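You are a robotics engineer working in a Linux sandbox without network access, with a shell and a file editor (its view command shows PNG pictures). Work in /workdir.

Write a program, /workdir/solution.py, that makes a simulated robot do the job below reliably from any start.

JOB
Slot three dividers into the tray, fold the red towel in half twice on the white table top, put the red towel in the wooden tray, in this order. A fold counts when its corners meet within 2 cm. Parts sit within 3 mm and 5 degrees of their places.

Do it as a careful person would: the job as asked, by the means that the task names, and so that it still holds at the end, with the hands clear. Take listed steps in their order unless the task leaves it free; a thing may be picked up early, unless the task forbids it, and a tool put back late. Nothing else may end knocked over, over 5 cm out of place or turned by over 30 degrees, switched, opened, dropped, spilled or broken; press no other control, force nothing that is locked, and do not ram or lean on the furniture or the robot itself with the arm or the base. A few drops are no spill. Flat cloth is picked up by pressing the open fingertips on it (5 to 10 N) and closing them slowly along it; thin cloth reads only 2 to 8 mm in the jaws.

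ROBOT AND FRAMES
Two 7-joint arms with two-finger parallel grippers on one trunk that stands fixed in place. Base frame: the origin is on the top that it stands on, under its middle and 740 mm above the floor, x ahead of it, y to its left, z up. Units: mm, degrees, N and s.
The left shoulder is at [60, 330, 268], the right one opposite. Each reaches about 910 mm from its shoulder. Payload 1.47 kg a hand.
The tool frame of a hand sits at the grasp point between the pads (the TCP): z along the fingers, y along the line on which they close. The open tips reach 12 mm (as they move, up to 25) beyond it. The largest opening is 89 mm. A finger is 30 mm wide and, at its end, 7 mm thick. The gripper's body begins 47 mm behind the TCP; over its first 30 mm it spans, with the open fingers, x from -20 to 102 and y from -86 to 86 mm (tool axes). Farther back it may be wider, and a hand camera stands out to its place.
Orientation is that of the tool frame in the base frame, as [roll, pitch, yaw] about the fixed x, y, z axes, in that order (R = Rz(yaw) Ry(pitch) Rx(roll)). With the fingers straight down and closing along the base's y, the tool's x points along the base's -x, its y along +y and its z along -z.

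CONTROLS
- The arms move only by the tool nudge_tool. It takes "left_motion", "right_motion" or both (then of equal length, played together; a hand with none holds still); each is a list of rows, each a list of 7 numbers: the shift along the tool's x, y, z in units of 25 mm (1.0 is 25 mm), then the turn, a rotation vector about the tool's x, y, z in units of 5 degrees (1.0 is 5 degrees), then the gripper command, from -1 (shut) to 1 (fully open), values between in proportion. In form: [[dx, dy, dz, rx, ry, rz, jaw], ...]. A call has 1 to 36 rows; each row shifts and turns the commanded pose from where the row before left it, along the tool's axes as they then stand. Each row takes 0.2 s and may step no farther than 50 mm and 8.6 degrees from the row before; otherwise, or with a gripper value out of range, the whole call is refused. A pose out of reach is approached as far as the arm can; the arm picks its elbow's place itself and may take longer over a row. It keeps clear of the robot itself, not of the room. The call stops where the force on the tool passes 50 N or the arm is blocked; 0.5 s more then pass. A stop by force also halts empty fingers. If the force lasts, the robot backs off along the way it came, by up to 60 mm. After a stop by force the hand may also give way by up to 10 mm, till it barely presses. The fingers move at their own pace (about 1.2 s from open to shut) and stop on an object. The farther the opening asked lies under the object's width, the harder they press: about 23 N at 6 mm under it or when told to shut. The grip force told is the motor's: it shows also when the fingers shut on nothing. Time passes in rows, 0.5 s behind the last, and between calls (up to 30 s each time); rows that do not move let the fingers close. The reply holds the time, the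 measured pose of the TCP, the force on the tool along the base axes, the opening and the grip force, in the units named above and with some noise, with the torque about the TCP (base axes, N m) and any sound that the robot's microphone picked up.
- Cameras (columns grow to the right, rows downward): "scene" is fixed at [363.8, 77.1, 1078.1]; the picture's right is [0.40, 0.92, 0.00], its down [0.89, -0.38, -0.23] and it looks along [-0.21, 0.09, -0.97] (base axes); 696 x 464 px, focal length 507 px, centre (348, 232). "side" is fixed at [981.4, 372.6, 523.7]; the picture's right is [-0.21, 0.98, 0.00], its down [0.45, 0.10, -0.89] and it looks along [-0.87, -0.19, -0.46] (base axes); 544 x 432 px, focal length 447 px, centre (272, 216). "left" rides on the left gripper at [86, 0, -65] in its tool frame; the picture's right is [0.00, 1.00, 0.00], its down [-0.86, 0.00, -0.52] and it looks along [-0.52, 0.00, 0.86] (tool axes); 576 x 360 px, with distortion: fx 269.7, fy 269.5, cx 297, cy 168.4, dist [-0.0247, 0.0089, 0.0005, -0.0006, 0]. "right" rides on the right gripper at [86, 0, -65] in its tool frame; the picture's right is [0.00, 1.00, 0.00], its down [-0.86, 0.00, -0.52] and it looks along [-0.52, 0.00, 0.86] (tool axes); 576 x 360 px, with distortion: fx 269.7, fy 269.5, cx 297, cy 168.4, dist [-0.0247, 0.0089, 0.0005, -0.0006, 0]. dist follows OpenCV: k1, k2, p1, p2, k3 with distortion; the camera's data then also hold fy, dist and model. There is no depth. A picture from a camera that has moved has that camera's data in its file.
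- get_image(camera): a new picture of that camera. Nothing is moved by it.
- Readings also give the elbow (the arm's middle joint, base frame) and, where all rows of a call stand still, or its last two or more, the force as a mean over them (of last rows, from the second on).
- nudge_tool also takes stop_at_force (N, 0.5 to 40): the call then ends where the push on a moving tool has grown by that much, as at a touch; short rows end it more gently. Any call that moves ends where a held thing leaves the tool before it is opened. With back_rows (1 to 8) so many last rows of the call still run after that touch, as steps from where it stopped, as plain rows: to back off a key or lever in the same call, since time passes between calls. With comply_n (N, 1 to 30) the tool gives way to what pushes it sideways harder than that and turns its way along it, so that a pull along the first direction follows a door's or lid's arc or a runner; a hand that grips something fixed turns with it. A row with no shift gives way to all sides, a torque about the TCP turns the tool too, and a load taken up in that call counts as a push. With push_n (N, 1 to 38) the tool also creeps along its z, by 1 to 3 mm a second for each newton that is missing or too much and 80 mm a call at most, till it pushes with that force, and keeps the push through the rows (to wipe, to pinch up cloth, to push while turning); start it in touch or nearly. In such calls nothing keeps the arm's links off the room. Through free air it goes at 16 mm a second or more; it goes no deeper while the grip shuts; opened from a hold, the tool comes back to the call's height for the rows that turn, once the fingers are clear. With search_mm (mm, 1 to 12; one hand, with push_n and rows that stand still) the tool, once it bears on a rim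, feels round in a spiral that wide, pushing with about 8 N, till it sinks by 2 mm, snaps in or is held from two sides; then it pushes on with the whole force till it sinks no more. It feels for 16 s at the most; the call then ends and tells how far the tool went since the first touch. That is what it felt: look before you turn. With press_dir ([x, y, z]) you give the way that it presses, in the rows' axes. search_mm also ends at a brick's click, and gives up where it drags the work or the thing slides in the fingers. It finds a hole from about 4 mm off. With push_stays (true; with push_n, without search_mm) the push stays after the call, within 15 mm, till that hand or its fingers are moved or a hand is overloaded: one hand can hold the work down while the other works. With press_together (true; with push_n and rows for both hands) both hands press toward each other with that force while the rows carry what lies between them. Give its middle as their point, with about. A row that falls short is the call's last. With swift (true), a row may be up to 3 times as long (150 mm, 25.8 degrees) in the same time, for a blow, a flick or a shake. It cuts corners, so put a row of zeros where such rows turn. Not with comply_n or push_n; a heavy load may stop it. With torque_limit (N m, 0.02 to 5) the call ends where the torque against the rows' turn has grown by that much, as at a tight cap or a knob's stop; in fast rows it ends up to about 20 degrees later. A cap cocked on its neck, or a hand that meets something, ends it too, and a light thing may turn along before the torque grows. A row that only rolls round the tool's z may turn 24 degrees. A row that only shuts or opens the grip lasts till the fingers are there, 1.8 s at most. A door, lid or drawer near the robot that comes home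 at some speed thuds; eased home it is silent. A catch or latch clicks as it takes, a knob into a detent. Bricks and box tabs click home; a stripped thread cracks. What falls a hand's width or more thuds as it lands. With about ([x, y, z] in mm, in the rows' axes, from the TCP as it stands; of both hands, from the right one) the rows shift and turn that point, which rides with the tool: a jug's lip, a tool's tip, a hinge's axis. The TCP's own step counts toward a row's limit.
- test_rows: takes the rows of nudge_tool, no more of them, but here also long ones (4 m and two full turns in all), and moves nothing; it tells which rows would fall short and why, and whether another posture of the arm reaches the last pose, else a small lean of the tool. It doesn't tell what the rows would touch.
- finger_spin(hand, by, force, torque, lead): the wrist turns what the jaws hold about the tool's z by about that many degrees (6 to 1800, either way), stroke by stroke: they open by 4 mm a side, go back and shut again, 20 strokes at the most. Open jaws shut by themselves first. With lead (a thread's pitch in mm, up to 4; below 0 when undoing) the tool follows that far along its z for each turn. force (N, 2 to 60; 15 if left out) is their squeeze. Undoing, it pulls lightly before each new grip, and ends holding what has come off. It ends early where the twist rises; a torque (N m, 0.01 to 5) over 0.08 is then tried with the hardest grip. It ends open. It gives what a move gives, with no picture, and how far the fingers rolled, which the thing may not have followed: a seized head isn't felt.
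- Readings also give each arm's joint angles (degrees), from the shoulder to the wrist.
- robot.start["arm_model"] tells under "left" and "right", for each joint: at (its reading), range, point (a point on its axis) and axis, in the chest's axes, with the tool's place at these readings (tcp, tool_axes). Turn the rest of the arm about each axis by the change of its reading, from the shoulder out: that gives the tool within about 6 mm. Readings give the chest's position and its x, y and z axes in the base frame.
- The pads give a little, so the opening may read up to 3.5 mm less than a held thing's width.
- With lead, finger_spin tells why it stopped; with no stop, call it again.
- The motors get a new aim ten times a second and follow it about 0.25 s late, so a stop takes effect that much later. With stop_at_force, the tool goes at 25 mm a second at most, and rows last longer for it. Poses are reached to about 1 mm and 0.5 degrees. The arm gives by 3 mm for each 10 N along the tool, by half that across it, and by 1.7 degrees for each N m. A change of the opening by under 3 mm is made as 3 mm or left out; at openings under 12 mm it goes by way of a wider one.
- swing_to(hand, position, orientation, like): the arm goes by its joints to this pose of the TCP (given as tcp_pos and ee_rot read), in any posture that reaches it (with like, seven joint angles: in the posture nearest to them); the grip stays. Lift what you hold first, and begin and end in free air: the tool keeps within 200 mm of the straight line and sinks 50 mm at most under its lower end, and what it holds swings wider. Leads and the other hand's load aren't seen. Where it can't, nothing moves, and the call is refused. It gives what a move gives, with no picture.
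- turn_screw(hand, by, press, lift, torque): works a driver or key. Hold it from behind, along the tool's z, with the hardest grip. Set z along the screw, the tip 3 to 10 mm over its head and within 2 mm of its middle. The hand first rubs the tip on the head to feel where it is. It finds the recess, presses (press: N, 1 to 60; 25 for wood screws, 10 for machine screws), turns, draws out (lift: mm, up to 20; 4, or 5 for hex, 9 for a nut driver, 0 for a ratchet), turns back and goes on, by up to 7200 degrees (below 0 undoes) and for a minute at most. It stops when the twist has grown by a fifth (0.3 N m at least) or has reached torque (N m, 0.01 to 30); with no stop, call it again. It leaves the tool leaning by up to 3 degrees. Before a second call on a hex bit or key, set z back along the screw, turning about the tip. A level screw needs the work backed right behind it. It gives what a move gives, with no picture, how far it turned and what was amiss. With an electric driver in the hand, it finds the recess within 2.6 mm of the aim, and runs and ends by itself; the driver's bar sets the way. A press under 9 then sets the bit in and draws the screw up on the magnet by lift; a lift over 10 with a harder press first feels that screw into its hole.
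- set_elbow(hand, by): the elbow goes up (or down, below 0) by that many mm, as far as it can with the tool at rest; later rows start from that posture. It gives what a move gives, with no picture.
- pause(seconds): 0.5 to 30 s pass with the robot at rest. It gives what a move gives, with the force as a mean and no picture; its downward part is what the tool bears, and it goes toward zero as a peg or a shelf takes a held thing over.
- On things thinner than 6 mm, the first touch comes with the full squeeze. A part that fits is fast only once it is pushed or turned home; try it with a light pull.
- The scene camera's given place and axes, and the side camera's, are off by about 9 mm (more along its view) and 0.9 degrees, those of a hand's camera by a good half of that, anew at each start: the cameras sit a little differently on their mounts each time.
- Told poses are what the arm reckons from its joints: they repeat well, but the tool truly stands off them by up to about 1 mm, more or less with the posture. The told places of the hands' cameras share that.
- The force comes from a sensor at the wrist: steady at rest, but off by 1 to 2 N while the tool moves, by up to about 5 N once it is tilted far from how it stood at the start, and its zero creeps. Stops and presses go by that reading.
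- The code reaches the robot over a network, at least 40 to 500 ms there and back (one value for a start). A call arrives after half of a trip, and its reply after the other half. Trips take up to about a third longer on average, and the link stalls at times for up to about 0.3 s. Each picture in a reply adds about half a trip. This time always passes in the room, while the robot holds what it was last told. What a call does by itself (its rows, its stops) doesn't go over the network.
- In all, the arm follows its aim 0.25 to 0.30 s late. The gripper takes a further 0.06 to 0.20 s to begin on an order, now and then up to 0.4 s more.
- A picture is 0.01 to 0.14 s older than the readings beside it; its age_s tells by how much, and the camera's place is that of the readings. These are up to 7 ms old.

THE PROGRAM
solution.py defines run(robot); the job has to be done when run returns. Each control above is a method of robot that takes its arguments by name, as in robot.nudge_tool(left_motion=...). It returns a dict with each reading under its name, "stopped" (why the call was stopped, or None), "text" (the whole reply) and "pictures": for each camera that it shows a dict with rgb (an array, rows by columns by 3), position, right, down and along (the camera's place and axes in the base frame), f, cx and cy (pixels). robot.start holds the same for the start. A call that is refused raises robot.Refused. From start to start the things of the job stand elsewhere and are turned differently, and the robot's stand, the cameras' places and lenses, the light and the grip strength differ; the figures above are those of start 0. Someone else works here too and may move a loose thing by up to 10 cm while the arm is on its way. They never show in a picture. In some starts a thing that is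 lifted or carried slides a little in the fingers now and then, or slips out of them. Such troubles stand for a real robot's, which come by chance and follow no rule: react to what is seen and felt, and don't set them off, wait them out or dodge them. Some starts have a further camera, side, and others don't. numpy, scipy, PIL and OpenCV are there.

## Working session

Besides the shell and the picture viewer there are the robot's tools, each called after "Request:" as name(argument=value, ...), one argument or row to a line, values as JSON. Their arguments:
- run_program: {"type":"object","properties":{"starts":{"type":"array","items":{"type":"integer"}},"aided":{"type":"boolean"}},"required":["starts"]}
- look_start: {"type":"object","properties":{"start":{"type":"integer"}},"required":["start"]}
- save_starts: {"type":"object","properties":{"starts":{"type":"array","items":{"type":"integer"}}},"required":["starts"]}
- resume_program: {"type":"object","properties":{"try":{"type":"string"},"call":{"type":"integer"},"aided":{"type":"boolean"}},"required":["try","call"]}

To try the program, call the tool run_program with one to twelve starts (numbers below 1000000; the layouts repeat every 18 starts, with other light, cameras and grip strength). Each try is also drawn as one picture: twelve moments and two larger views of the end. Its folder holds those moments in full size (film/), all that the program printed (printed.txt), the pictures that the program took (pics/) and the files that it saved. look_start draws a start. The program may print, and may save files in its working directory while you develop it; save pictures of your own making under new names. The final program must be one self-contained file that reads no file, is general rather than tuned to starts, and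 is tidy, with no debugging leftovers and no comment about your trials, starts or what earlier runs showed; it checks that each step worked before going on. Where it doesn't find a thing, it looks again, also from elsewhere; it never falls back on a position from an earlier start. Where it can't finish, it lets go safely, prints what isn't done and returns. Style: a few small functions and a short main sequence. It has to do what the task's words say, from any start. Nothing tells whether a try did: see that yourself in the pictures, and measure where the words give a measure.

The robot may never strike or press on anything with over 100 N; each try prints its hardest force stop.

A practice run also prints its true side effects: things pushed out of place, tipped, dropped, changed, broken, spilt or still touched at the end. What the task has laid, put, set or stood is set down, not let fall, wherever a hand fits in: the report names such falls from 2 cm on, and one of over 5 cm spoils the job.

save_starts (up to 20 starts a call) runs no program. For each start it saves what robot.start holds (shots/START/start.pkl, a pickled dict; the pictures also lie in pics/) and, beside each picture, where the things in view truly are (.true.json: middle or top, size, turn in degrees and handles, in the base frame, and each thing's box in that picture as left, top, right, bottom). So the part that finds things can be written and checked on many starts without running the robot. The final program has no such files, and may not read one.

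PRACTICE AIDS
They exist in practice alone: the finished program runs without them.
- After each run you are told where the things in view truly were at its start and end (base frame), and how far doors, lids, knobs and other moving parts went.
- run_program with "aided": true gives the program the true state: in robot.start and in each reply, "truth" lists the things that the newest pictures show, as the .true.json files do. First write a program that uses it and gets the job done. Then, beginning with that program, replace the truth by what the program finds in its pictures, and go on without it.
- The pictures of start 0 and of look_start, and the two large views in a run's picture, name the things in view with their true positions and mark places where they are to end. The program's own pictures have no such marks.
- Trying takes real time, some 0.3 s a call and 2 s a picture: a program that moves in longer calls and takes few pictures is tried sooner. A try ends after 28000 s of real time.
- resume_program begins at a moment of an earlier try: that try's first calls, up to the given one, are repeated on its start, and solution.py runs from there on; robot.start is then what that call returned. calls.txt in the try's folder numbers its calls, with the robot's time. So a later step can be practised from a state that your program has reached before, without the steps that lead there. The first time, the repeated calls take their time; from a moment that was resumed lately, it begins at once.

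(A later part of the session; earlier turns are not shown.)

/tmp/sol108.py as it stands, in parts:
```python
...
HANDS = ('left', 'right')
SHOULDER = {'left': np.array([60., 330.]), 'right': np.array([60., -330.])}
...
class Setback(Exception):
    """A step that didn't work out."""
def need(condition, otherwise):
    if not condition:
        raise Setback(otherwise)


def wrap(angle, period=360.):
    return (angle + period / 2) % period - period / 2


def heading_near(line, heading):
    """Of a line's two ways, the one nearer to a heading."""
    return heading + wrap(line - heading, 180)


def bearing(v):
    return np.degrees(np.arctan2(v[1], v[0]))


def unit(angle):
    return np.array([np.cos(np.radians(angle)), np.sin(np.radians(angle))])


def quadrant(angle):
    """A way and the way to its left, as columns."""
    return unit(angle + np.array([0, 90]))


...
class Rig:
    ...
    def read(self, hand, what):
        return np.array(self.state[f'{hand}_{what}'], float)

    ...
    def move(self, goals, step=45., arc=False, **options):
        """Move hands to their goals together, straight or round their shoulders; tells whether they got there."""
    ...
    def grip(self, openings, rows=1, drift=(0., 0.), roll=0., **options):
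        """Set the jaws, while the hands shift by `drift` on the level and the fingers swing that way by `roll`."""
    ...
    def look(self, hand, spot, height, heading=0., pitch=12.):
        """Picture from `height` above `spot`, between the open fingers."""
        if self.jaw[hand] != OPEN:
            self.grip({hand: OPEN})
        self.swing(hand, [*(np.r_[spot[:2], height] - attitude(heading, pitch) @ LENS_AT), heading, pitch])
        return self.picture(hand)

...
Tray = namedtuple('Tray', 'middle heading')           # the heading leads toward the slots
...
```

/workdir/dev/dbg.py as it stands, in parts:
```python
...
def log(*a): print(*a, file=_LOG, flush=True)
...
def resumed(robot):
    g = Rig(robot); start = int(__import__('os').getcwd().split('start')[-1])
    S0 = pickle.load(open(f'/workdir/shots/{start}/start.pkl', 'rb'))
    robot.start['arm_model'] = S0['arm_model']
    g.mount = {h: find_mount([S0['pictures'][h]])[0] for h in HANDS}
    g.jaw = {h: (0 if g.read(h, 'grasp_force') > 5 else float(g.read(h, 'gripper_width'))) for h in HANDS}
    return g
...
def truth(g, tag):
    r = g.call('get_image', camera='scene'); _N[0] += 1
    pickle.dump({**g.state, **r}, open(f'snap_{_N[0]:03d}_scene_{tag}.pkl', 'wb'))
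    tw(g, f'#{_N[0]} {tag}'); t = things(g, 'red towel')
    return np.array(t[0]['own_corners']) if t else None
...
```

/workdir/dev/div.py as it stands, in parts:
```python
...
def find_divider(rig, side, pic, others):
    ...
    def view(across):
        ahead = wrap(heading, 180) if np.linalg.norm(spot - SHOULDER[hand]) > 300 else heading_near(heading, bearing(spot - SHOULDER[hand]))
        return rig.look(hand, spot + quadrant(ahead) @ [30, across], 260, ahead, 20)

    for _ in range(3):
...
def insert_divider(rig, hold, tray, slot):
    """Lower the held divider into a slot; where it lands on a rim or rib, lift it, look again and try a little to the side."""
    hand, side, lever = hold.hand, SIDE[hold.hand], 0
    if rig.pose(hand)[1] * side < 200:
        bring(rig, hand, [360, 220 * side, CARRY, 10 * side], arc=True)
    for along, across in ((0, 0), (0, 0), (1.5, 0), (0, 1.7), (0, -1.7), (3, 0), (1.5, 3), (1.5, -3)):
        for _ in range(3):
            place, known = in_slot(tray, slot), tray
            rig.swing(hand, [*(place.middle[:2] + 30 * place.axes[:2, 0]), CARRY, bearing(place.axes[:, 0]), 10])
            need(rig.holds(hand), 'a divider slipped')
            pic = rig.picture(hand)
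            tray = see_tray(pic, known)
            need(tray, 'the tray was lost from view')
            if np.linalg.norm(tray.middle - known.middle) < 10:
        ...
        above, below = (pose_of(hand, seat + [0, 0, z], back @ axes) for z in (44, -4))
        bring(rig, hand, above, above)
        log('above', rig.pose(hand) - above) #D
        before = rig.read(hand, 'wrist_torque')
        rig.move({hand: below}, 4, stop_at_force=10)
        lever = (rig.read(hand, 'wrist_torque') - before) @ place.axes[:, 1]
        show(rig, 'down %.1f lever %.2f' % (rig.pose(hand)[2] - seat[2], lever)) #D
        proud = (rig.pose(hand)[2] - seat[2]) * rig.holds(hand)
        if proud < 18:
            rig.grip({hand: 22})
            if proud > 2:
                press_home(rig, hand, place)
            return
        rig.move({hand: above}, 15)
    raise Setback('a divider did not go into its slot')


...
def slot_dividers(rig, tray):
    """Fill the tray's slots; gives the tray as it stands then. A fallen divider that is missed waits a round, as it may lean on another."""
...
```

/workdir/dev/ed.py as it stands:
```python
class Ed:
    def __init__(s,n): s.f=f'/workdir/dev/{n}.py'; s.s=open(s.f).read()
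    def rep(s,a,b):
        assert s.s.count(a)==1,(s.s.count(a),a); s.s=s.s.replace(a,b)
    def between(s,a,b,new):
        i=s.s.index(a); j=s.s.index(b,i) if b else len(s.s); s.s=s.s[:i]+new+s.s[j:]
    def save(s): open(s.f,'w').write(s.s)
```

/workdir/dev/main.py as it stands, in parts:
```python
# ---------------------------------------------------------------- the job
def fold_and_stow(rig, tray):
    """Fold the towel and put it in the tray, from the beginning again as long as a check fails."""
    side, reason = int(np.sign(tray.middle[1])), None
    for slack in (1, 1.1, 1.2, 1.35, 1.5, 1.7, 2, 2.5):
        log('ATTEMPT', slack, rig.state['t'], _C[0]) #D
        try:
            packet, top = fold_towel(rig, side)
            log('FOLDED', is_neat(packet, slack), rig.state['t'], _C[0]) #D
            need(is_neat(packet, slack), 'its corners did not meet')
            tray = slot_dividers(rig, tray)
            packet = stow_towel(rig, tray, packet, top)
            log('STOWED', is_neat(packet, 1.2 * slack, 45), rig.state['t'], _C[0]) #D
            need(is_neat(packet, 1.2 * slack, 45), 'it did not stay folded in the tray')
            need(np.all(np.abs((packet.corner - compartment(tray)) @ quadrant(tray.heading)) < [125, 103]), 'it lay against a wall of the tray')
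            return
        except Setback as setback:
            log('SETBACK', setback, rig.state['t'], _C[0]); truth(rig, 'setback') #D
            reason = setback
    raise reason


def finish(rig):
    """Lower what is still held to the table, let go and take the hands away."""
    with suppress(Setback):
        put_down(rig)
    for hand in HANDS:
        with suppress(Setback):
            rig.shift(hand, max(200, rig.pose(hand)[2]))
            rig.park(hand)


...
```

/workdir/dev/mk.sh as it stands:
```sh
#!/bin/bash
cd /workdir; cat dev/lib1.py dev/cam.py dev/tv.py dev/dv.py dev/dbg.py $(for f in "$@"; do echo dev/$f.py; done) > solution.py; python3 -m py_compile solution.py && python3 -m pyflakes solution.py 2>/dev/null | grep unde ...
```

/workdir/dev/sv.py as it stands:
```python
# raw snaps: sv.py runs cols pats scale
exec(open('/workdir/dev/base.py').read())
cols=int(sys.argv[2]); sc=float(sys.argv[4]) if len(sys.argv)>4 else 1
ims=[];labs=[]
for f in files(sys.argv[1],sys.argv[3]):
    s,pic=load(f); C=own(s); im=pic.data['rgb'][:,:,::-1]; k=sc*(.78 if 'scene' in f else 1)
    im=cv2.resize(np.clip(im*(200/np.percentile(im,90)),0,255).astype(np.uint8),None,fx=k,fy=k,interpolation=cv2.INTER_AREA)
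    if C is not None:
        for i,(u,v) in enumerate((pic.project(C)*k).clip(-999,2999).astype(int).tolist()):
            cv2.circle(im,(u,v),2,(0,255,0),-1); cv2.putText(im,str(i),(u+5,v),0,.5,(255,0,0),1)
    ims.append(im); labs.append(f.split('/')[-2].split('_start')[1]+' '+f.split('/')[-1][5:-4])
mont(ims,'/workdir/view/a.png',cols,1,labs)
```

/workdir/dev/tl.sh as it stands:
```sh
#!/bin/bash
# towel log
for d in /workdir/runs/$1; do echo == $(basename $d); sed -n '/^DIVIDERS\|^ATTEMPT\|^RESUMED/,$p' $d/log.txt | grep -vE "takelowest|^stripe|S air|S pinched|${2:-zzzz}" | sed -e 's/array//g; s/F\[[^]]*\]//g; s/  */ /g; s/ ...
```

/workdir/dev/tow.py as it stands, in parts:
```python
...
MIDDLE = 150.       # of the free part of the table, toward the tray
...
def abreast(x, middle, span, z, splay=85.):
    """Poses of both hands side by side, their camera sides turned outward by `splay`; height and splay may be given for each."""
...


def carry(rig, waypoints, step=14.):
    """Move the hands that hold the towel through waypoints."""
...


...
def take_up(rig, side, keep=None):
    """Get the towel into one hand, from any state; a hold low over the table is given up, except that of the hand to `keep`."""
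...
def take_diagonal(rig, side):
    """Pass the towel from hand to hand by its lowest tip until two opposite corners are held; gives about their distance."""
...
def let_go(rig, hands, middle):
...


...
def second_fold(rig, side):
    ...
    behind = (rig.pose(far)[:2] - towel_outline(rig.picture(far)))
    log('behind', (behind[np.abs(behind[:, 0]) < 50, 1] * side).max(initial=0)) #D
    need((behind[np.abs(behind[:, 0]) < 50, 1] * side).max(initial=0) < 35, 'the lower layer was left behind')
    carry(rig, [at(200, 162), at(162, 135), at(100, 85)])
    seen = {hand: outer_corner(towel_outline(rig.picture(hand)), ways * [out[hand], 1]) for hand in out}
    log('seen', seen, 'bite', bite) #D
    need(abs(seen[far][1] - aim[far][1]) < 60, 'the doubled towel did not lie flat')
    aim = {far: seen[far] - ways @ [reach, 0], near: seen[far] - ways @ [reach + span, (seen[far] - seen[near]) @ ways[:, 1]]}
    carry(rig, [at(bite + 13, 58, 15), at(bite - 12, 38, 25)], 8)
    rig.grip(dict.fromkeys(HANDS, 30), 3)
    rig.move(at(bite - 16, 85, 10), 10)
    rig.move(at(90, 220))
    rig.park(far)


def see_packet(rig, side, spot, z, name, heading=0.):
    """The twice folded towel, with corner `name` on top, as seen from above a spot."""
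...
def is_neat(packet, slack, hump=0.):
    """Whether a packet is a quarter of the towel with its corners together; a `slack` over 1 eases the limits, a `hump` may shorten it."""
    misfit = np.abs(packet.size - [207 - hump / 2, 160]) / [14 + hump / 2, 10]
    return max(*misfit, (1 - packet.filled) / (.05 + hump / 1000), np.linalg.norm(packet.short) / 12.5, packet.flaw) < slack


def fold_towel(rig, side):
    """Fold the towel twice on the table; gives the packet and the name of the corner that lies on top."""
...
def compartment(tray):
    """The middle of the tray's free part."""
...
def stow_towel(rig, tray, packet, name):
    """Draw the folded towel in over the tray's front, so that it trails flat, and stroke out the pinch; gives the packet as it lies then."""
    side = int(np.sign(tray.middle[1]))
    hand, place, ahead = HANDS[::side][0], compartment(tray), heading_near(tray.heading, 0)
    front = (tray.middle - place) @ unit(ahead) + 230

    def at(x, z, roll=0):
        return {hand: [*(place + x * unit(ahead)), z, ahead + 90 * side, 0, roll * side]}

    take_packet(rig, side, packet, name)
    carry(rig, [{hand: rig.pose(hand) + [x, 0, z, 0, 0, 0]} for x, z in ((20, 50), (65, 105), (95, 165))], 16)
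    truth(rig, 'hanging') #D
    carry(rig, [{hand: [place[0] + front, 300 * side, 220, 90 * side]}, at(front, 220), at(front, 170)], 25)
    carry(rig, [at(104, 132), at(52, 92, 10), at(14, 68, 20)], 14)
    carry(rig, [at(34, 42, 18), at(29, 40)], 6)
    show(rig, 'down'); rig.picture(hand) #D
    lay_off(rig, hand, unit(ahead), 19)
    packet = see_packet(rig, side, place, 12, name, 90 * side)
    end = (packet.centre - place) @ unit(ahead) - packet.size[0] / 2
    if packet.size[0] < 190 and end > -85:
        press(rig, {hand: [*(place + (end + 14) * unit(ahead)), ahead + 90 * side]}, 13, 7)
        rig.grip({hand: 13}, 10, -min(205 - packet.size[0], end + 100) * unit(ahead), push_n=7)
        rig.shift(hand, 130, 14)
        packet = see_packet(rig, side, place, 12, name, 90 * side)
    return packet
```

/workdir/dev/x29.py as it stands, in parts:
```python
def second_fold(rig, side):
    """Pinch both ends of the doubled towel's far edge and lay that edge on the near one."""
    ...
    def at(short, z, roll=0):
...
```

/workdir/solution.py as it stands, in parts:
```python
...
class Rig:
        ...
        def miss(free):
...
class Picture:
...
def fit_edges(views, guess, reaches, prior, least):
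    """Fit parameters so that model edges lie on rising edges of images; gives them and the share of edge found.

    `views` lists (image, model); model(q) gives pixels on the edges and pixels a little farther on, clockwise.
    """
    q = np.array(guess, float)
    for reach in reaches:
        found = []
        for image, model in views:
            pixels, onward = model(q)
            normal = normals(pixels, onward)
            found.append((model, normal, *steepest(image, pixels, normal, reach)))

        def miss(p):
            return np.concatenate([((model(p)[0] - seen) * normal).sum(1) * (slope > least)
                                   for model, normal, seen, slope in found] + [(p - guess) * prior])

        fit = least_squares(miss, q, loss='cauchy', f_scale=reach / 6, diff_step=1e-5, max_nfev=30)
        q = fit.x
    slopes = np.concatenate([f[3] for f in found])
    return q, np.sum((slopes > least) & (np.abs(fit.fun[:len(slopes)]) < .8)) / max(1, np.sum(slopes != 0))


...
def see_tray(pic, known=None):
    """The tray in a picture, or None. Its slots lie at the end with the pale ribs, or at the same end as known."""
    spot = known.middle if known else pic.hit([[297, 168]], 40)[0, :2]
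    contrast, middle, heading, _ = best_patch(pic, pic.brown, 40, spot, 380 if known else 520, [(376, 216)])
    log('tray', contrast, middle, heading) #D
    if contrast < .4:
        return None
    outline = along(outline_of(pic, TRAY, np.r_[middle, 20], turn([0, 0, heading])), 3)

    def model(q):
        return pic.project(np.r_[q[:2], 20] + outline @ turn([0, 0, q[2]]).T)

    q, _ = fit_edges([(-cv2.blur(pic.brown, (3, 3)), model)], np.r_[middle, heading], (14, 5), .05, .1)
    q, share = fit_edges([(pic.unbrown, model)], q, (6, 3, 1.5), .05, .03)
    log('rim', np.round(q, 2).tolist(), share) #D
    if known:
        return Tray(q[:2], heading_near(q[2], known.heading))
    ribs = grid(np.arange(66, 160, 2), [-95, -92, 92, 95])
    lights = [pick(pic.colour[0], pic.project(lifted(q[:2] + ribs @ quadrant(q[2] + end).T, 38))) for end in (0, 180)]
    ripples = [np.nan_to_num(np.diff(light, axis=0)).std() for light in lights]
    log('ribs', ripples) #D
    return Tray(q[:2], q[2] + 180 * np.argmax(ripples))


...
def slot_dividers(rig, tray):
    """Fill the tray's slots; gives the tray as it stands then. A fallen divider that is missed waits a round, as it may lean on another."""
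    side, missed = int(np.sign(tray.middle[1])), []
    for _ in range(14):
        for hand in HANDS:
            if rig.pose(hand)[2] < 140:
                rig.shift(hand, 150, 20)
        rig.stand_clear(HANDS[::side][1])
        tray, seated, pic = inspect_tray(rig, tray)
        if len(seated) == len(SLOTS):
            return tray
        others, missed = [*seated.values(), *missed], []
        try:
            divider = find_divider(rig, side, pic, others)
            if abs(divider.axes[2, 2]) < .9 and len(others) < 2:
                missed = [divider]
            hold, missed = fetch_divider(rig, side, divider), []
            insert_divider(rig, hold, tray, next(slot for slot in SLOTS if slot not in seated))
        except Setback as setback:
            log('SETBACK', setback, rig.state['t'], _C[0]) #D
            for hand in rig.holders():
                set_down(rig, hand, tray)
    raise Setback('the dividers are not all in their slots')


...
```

```bash
cd /workdir; python - <<'E'
exec(open('/workdir/dev/ed.py').read())
e=Ed('div')
e.rep("((0, 0), (0, 0), (1.5, 0), (0, 1.7), (0, -1.7), (3, 0), (1.5, 3), (1.5, -3))","((0, 0), (0, 1.5), (0, -1.5), (1.5, 0), (0, 0), (3, 0), (1.5, 3), (1.5, -3))")
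e.rep("if proud < 18:","if proud < 8:")
e.rep("""        ahead = wrap(heading, 180) if np.linalg.norm(spot - SHOULDER[hand]) > 300 else heading_near(heading, bearing(spot - SHOULDER[hand]))
        return rig.look(hand, spot + quadrant(ahead) @ [30, across], 260, ahead, 20)
""","""        distance = np.linalg.norm(spot - SHOULDER[hand])
        ahead = heading_near(heading, 0 if distance > 300 else bearing(spot - SHOULDER[hand]))
        return rig.look(hand, spot + quadrant(ahead) @ [np.clip(300 - distance, 30, 90), across], 260, ahead, 20)
""")
e.save()
e=Ed('tow')
e.rep("np.linalg.norm(packet.short) / 12.5, packet.flaw)","np.linalg.norm(packet.short) / 15, packet.flaw / 1.1)")
e.rep("at(bite - 12, 38, 25)], 8)","at(bite - 12, 40, 25)], 8)")
e.rep("hand, place, ahead = HANDS[::side][0], compartment(tray), heading_near(tray.heading, 0)","hand, place, ahead = HANDS[::side][0], compartment(tray) - [0, 4 * side], heading_near(tray.heading, 0)")
e.rep("lay_off(rig, hand, unit(ahead), 19)","lay_off(rig, hand, unit(ahead), 16)")
e.save()
e=Ed('main')
e.between("def fold_and_stow","def finish",'''PATIENCE = 1600.    # s, after which the towel isn't begun again


def fold_and_stow(rig, tray):
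    """Fold the towel and put it in the tray, from the beginning again as long as a check fails."""
    side = int(np.sign(tray.middle[1]))
    for slack in np.linspace(1, 1.7, 12):
        log('ATTEMPT', slack, rig.state['t'], _C[0]) #D
        try:
            packet, top = fold_towel(rig, side)
            log('FOLDED', is_neat(packet, slack), rig.state['t'], _C[0]) #D
            need(is_neat(packet, slack) or rig.state['t'] > PATIENCE, 'its corners did not meet')
            tray = slot_dividers(rig, tray)
            packet = stow_towel(rig, tray, packet, top)
            log('STOWED', is_neat(packet, 1.3 * slack, 45), rig.state['t'], _C[0]) #D
            need(is_neat(packet, 1.3 * slack, 45), 'its corners did not meet in the tray')
            need(np.all(np.abs((packet.corner - compartment(tray)) @ quadrant(tray.heading)) < [125, 103]), 'it lay against a wall of the tray')
            return
        except Setback as setback:
            log('SETBACK', setback, rig.state['t'], _C[0]); truth(rig, 'setback') #D
            need(rig.state['t'] < PATIENCE, setback)
            print(f'{rig.state["t"]:.0f} s: beginning again with the towel ({setback}).')
    raise Setback('it went wrong too often')


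''')
e.save()
open('/workdir/dev/x29.py','w').write('''
_lay = lay_off
def lay_off(rig, hand, onward, slack): _lay(rig, hand, onward, slack if slack < 10 else -12)
@guarded
def run(robot):
    rig = resumed(robot); side = -1; middle = MIDDLE * side; span = 271
    log('RESUMED')
    try:
        carry(rig, [abreast(x, middle, span, z) for x, z in ((295, 130), (226, 45))])
        carry(rig, [abreast(213, middle, span, 28)], 6)
        rig.grip(dict.fromkeys(HANDS, 60), 6)
        rig.move(abreast(213, middle, span, 90))
        let_go(rig, HANDS, middle)
        second_fold(rig, side)
        packet = see_packet(rig, side, np.array([320, 125 * side]), 6, 2)
        packet = stow_towel(rig, Tray(np.array([177.5, -549.]), 0.), packet, 2)
        take_up(rig, side)
        truth(rig, 'taken')
        end = rig.state['t'] + 100
        global take_lowest
        _tl = take_lowest
        def take_lowest(*a):
            need(rig.state['t'] < end, 'enough'); r = _tl(*a); truth(rig, 'held'); return r
        take_diagonal(rig, side)
    except Setback as e:
        log('SETBACK', e); truth(rig, 'setback')
''')
E
dev/mk.sh div tow x29
```

```text
(no output)
```

Request:
resume_program(
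  try="127_start33",
  call=225,
  aided=true,
)

```text
start 33: the program ran to its end; ended at 603 s after 109 calls; force stops 0; side effects: lt towel is still touched; picture: runs/133_start33/film.png
truly, at the start (base frame, mm): tray divider middle [133.0, 173.0, 30.0], turned 22.0 degrees; tray divider middle [148.0, 136.0, 30.0], turned 22.0 degrees; tray divider middle [163.0, 99.0, 30.0], turned 22.0 degrees; red towel middle [183.0, -121.0, 21.0], its own corners [[96.0, -210.0, 1.0], [177.0, -236.0, 2.0], [313.0, -33.0, 1.0], [109.0, 19.0, 1.0]], 31% lying open; white table top top [300.0, -200.0, 0.0], turned -90.0 degrees; wooden tray top [126.0, -550.0, 6.0], turned -90.0 degrees; wooden tray middle [178.0, -550.0, 20.0], turned -90.0 degrees; slotted block middle [148.0, 136.0, 11.0], turned 22.0 degrees
truly, at the end (base frame, mm): tray divider middle [256.0, -548.0, 30.0], turned -90.0 degrees; tray divider middle [290.0, -549.0, 30.0], turned -90.0 degrees; tray divider middle [326.0, -548.0, 30.0], turned -90.0 degrees; red towel middle [310.0, -67.0, 419.0], its own corners [[271.0, -78.0, 199.0], [372.0, -59.0, 278.0], [328.0, -54.0, 698.0], [357.0, -71.0, 377.0]], 7% lying open; white table top top [300.0, -200.0, 0.0], turned -90.0 degrees; wooden tray top [125.0, -549.0, 6.0], turned -90.0 degrees; slotted block middle [148.0, 135.0, 11.0], turned 22.0 degrees
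```

```bash
cd /workdir; dev/tl.sh '133_start33' zzzz 200;  python dev/st.py '133*' 2; python dev/sv.py '133*' 3 'seepacket,findtip,taken,held' .8
```

```text
== 133_start33
RESUMED
 T #1 secondfold c 12 ([[410,-318,2],[414,5,2],[410,9,1],[407,-315,1]],0.49,17.0,'spread',327)
rect [ 305.4 -153.8] -0.54 [215.7 319.7] 0.98
 S closed c 20 | l [372 -32 28 -1 -10 1] w6.8 | r [208 -27 26 180 0 -1] w6.8 
 T #2 secondfold c 23 ([[427,-269,3],[404,-1,88],[403,-9,70],[422,-269,1]],0.43,100.0,'spread',282)
behind 0.0
 T #3 secondfold c 27 ([[433,-196,3],[404,-82,78],[404,-90,60],[427,-197,1]],0.29,90.0,'spread',140)
 T #4 secondfold c 28 ([[433,-196,3],[404,-82,78],[404,-90,60],[427,-197,1]],0.29,90.0,'spread',140)
seen {'right': ([ 242.9,-209.5]),'left': ([ 431.8,-198.8])} bite 37.86
 T #5 seepacket c 38 ([[433,-208,3],[436,-210,12],[430,-177,24],[428,-207,1]],0.27,29.0,'spread',37)
packet [ 328.7 -132.6] 1.73 [208.2 159.2] 0.97 [ 435.1 -208.9] [ 3. 16.5] 0.96
 S closed c 44  | r [ 338 -131 29 -88 0 0] w6.5 
 T #6 takepacket c 46 ([[441,-209,3],[444,-212,13],[431,-187,16],[436,-208,1]],0.17,54.0,'spread',28)
 T #7 hanging c 50 ([[441,-205,74],[462,-204,74],[466,-177,90],[437,-198,72]],0.07,219.0,'spread',40)
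 S down c 58  | r [ 154 -546 42 -90 0 0] w5.9 
 T #8 stowtowel c 59 ([[230,-626,8],[234,-629,17],[239,-611,25],[230,-620,7]],0.16,51.0,'spread',24)
 T #9 seepacket c 65 ([[230,-627,9],[234,-629,16],[245,-607,25],[231,-620,7]],0.21,51.0,'spread',29)
packet [ 162. -545.1] 0.00 [162.2 165.8] 0.94 [ 246. -629.] [ 2.2 19.4] 0.72
 T #10 seepacket c 75 ([[230,-628,9],[234,-630,16],[237,-613,23],[231,-621,7]],0.25,40.0,'spread',21)
packet [ 139.1 -546.6] -0.94 [196.3 164.1] 0.96 [ 237.7 -629.3] [ 2. 14.9] 0.48
 T #11 findtip c 79 ([[230,-628,9],[234,-630,16],[237,-613,23],[231,-621,7]],0.25,40.0,'spread',21)
 T #12 findtip c 83 ([[230,-628,9],[234,-630,16],[237,-613,23],[231,-621,7]],0.25,40.0,'spread',21)
tip [ 235.8 -623.4] 140.30
 S closed c 90  | r [ 212 -603 35 -40 0 0] w3.1 
 T #13 taken c 92 ([[226,-638,9],[228,-639,15],[226,-615,35],[225,-630,7]],0.23,41.0,'spread',34)
lowest (([271.3,-78.2,173.7]),[26.96,8.32,21.80])
 T #18 held c 109 ([[271,-78,199],[376,-61,279],[328,-54,698],[359,-72,377]],0.07,698.0,'spread',502)
length 516.30
== 33 B top 2
  table  484.1 (  2 -30 24) (  8   3 12) (  5   1  3) z4 1 sp 38/34 top 29.0 |  1.73 [208.2 159.2] 0.97 [ 435.1 -208.9] [ 3. 16.5] 0.96
  TRAY   531.2 ( 14 -13 25) (  3   9 16) ( -1   7  9) z4 7 sp 30/25 top 51.0 |  0.00 [162.2 165.8] 0.94 [ 246. -629.] [ 2.2 19.4] 0.72
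  TRAY   546.9 (  6  -8 23) (  3   9 16) ( -1   7  9) z4 7 sp 22/17 top 40.0 |  -0.94 [196.3 164.1] 0.96 [ 237.7 -629.3] [ 2. 14.9] 0.48
```

View /workdir/view/a.png

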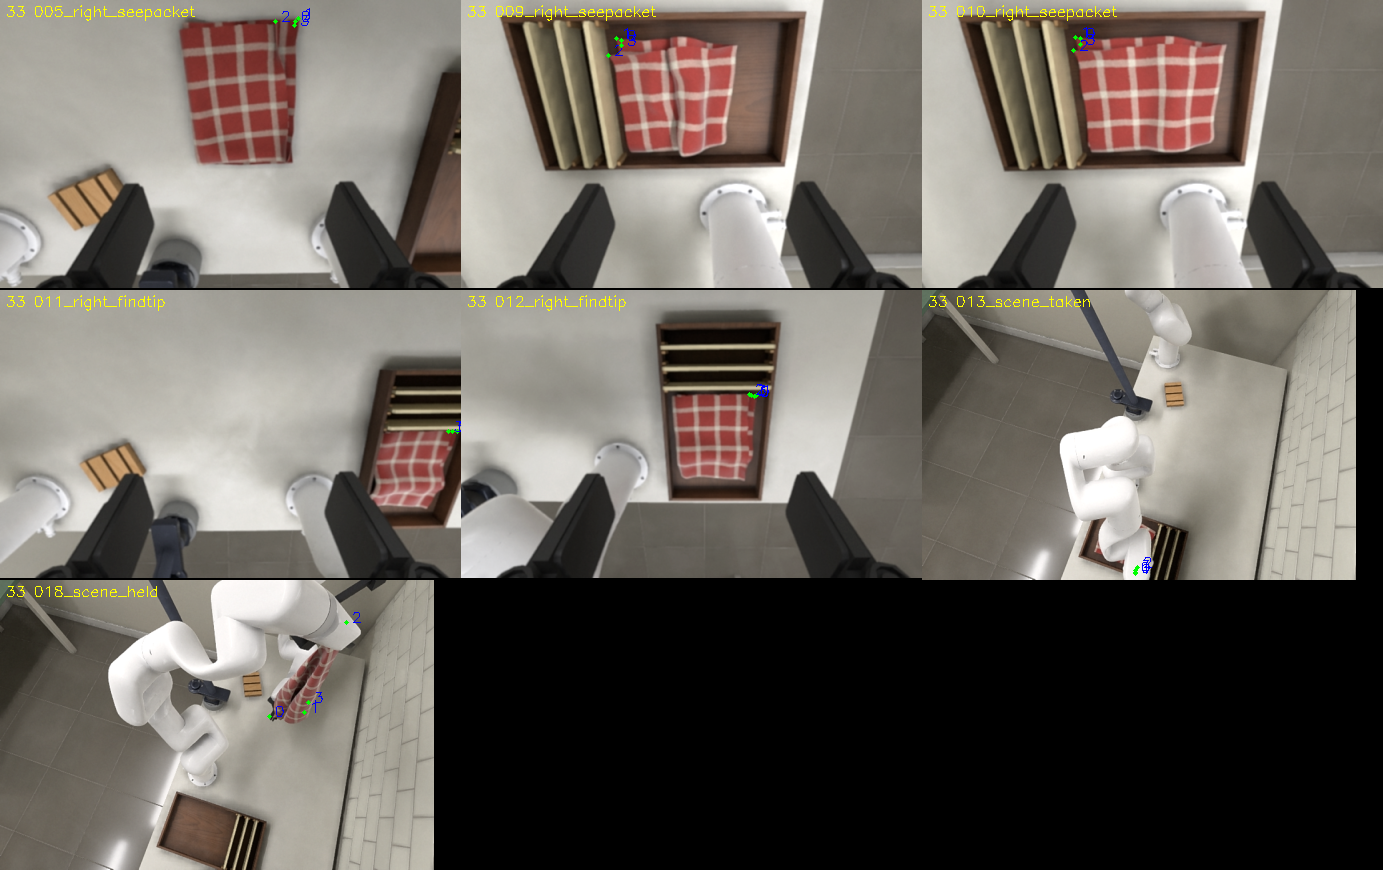

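```bash
cd /workdir; cat > dev/final.py <<'E'
import re
head='''"""Slot three dividers into the tray, fold the red towel in half twice on the table and lay it in the tray.

All things are found in the pictures of the hand cameras. A pose is [x, y, z, heading, pitch, roll], in mm and degrees.
"""
'''
s=head+''.join(open(f'/workdir/dev/{n}.py').read() for n in 'lib1 cam tv dv div tow main'.split())
s=''.join(l for l in s.splitlines(True) if not l.rstrip().endswith('#D'))
open('/workdir/solution.py','w').write(s)
E
python dev/final.py; python -m py_compile solution.py; python dev/undef.py solution.py; wc solution.py; grep -nE "log\(|show\(|truth|_C\[|dv\(|open\(|#D" solution.py; grep -n "#" solution.py | cut -c1-170; awk 'length>150' solution.py | wc -l; python - <<'E'
import ast
src=open('/workdir/solution.py').read(); t=ast.parse(src)
for f in ast.walk(t):
    if isinstance(f,ast.FunctionDef):
        st={n.id for n in ast.walk(f) if isinstance(n,ast.Name) and isinstance(n.ctx,ast.Store)}|{a.arg for a in f.args.args}
        ld={n.id for n in ast.walk(f) if isinstance(n,ast.Name) and isinstance(n.ctx,ast.Load)}
        if st-ld-{'_','self'}: print(f.name,st-ld-{'_'})
E
```

```text
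undefined []
unused ['_', '__init__', 'run']
 1327  8471 65272 solution.py
255:        L = np.log(cv2.GaussianBlur(self.data['rgb'].astype(np.float32), (0, 0), .7) + 4)
367:    light, normal = np.log(np.max(images, axis=0) + 5), normals(*model(np.zeros(6)))
232:# ---------------------------------------------------------------- cameras
237:                   [[10, 56.8, -9], [10, 56.9, -18]]])       # outline of an open finger as its camera sees it
389:# ---------------------------------------------------------------- seeing the towel
391:MARGINS = ((39, 29), (39, 19), (29, 19), (29, 29))    # per corner: first stripe along its long and its short edge
548:# ---------------------------------------------------------------- seeing the tray and the dividers
550:SLOTS = (147.5, 112.5, 77.5)                          # from the tray's middle
551:Tray = namedtuple('Tray', 'middle heading')           # the heading leads toward the slots
552:Divider = namedtuple('Divider', 'middle axes share')  # axes: length, thickness and height, as of a tool that holds its faces
640:# ---------------------------------------------------------------- handling the dividers
641:# `side` is 1 where the tray stands on the left and -1 where it stands on the right.
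642:CARRY = 200.    # height at which a divider clears all things, even if it hangs askew
868:# ---------------------------------------------------------------- handling the towel
869:# `side` is 1 where the tray stands on the left and -1 where it stands on the right.
870:MIDDLE = 150.       # of the free part of the table, toward the tray
871:HALFWAY = 330.      # how far ahead the towel's middle comes to lie as it is laid out
1286:# ---------------------------------------------------------------- the job
1287:PATIENCE = 1600.    # s, after which the towel isn't begun again
1
see_tray {'share'}
```

```bash
cd /workdir; python - <<'E'
exec(open('/workdir/dev/ed.py').read())
e=Ed('dv')
e.rep("q, share = fit_edges([(pic.unbrown, model)], q, (6, 3, 1.5), .05, .03)\n    log('rim', np.round(q, 2).tolist(), share) #D","q, _ = fit_edges([(pic.unbrown, model)], q, (6, 3, 1.5), .05, .03)\n    log('rim', np.round(q, 2).tolist(), _) #D")
e.save()
e=Ed('cam')
e.rep("""        fit = least_squares(miss, q, loss='cauchy'""","""        need(np.isfinite(miss(q)).all(), 'a picture could not be made out')
        fit = least_squares(miss, q, loss='cauchy'""")
e.save()
e=Ed('div')
e.rep("""            log('SETBACK', setback, rig.state['t'], _C[0]) #D
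""","""            log('SETBACK', setback, rig.state['t'], _C[0]) #D
            print(f'{rig.state["t"]:.0f} s: looking over the dividers again ({setback}).')
""")
e.save()
E
python dev/final.py; python -m py_compile solution.py; python dev/undef.py solution.py; cp solution.py dev/final_a.py; ls runs | sed 's/.*start//' | sort -n | uniq | tr '\n' ' '; ls shots | sort -n | tr '\n' ' '; tail -48 solution.py
```

```text
undefined []
unused ['__init__', 'run', '_']
0 1 2 3 4 5 6 7 8 9 10 11 12 13 14 16 17 18 20 22 23 25 27 28 30 32 33 34 35 0 1 2 3 4 5 6 7 8 9 10 11 12 13 14 15 16 17 33         rig.grip({hand: 13}, 10, -min(205 - packet.size[0], end + 100) * unit(ahead), push_n=7)
        rig.shift(hand, 130, 14)
        packet = see_packet(rig, side, place, 12, name, 90 * side)
    return packet


# ---------------------------------------------------------------- the job
PATIENCE = 1600.    # s, after which the towel isn't begun again


def fold_and_stow(rig, tray):
    """Fold the towel and put it in the tray, from the beginning again as long as a check fails."""
    side = int(np.sign(tray.middle[1]))
    for slack in np.linspace(1, 1.7, 12):
        try:
            packet, top = fold_towel(rig, side)
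            need(is_neat(packet, slack) or rig.state['t'] > PATIENCE, 'its corners did not meet')
            tray = slot_dividers(rig, tray)
            packet = stow_towel(rig, tray, packet, top)
            need(is_neat(packet, 1.3 * slack, 45), 'its corners did not meet in the tray')
            need(np.all(np.abs((packet.corner - compartment(tray)) @ quadrant(tray.heading)) < [125, 103]), 'it lay against a wall of the tray')
            return
        except Setback as setback:
            need(rig.state['t'] < PATIENCE, setback)
            print(f'{rig.state["t"]:.0f} s: beginning again with the towel ({setback}).')
    raise Setback('it went wrong too often')


def finish(rig):
    """Lower what is still held to the table, let go and take the hands away."""
    with suppress(Setback):
        put_down(rig)
    for hand in HANDS:
        with suppress(Setback):
            rig.shift(hand, max(200, rig.pose(hand)[2]))
            rig.park(hand)


def run(robot):
    rig, to_do = Rig(robot), 'slotting the dividers, folding the towel and putting it in the tray'
    try:
        rig.calibrate()
        tray = slot_dividers(rig, find_tray(rig))
        to_do = 'folding the towel and putting it in the tray'
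        fold_and_stow(rig, tray)
    except Setback as setback:
        print(f'Not done: {to_do} ({setback}).')
    finish(rig)
```

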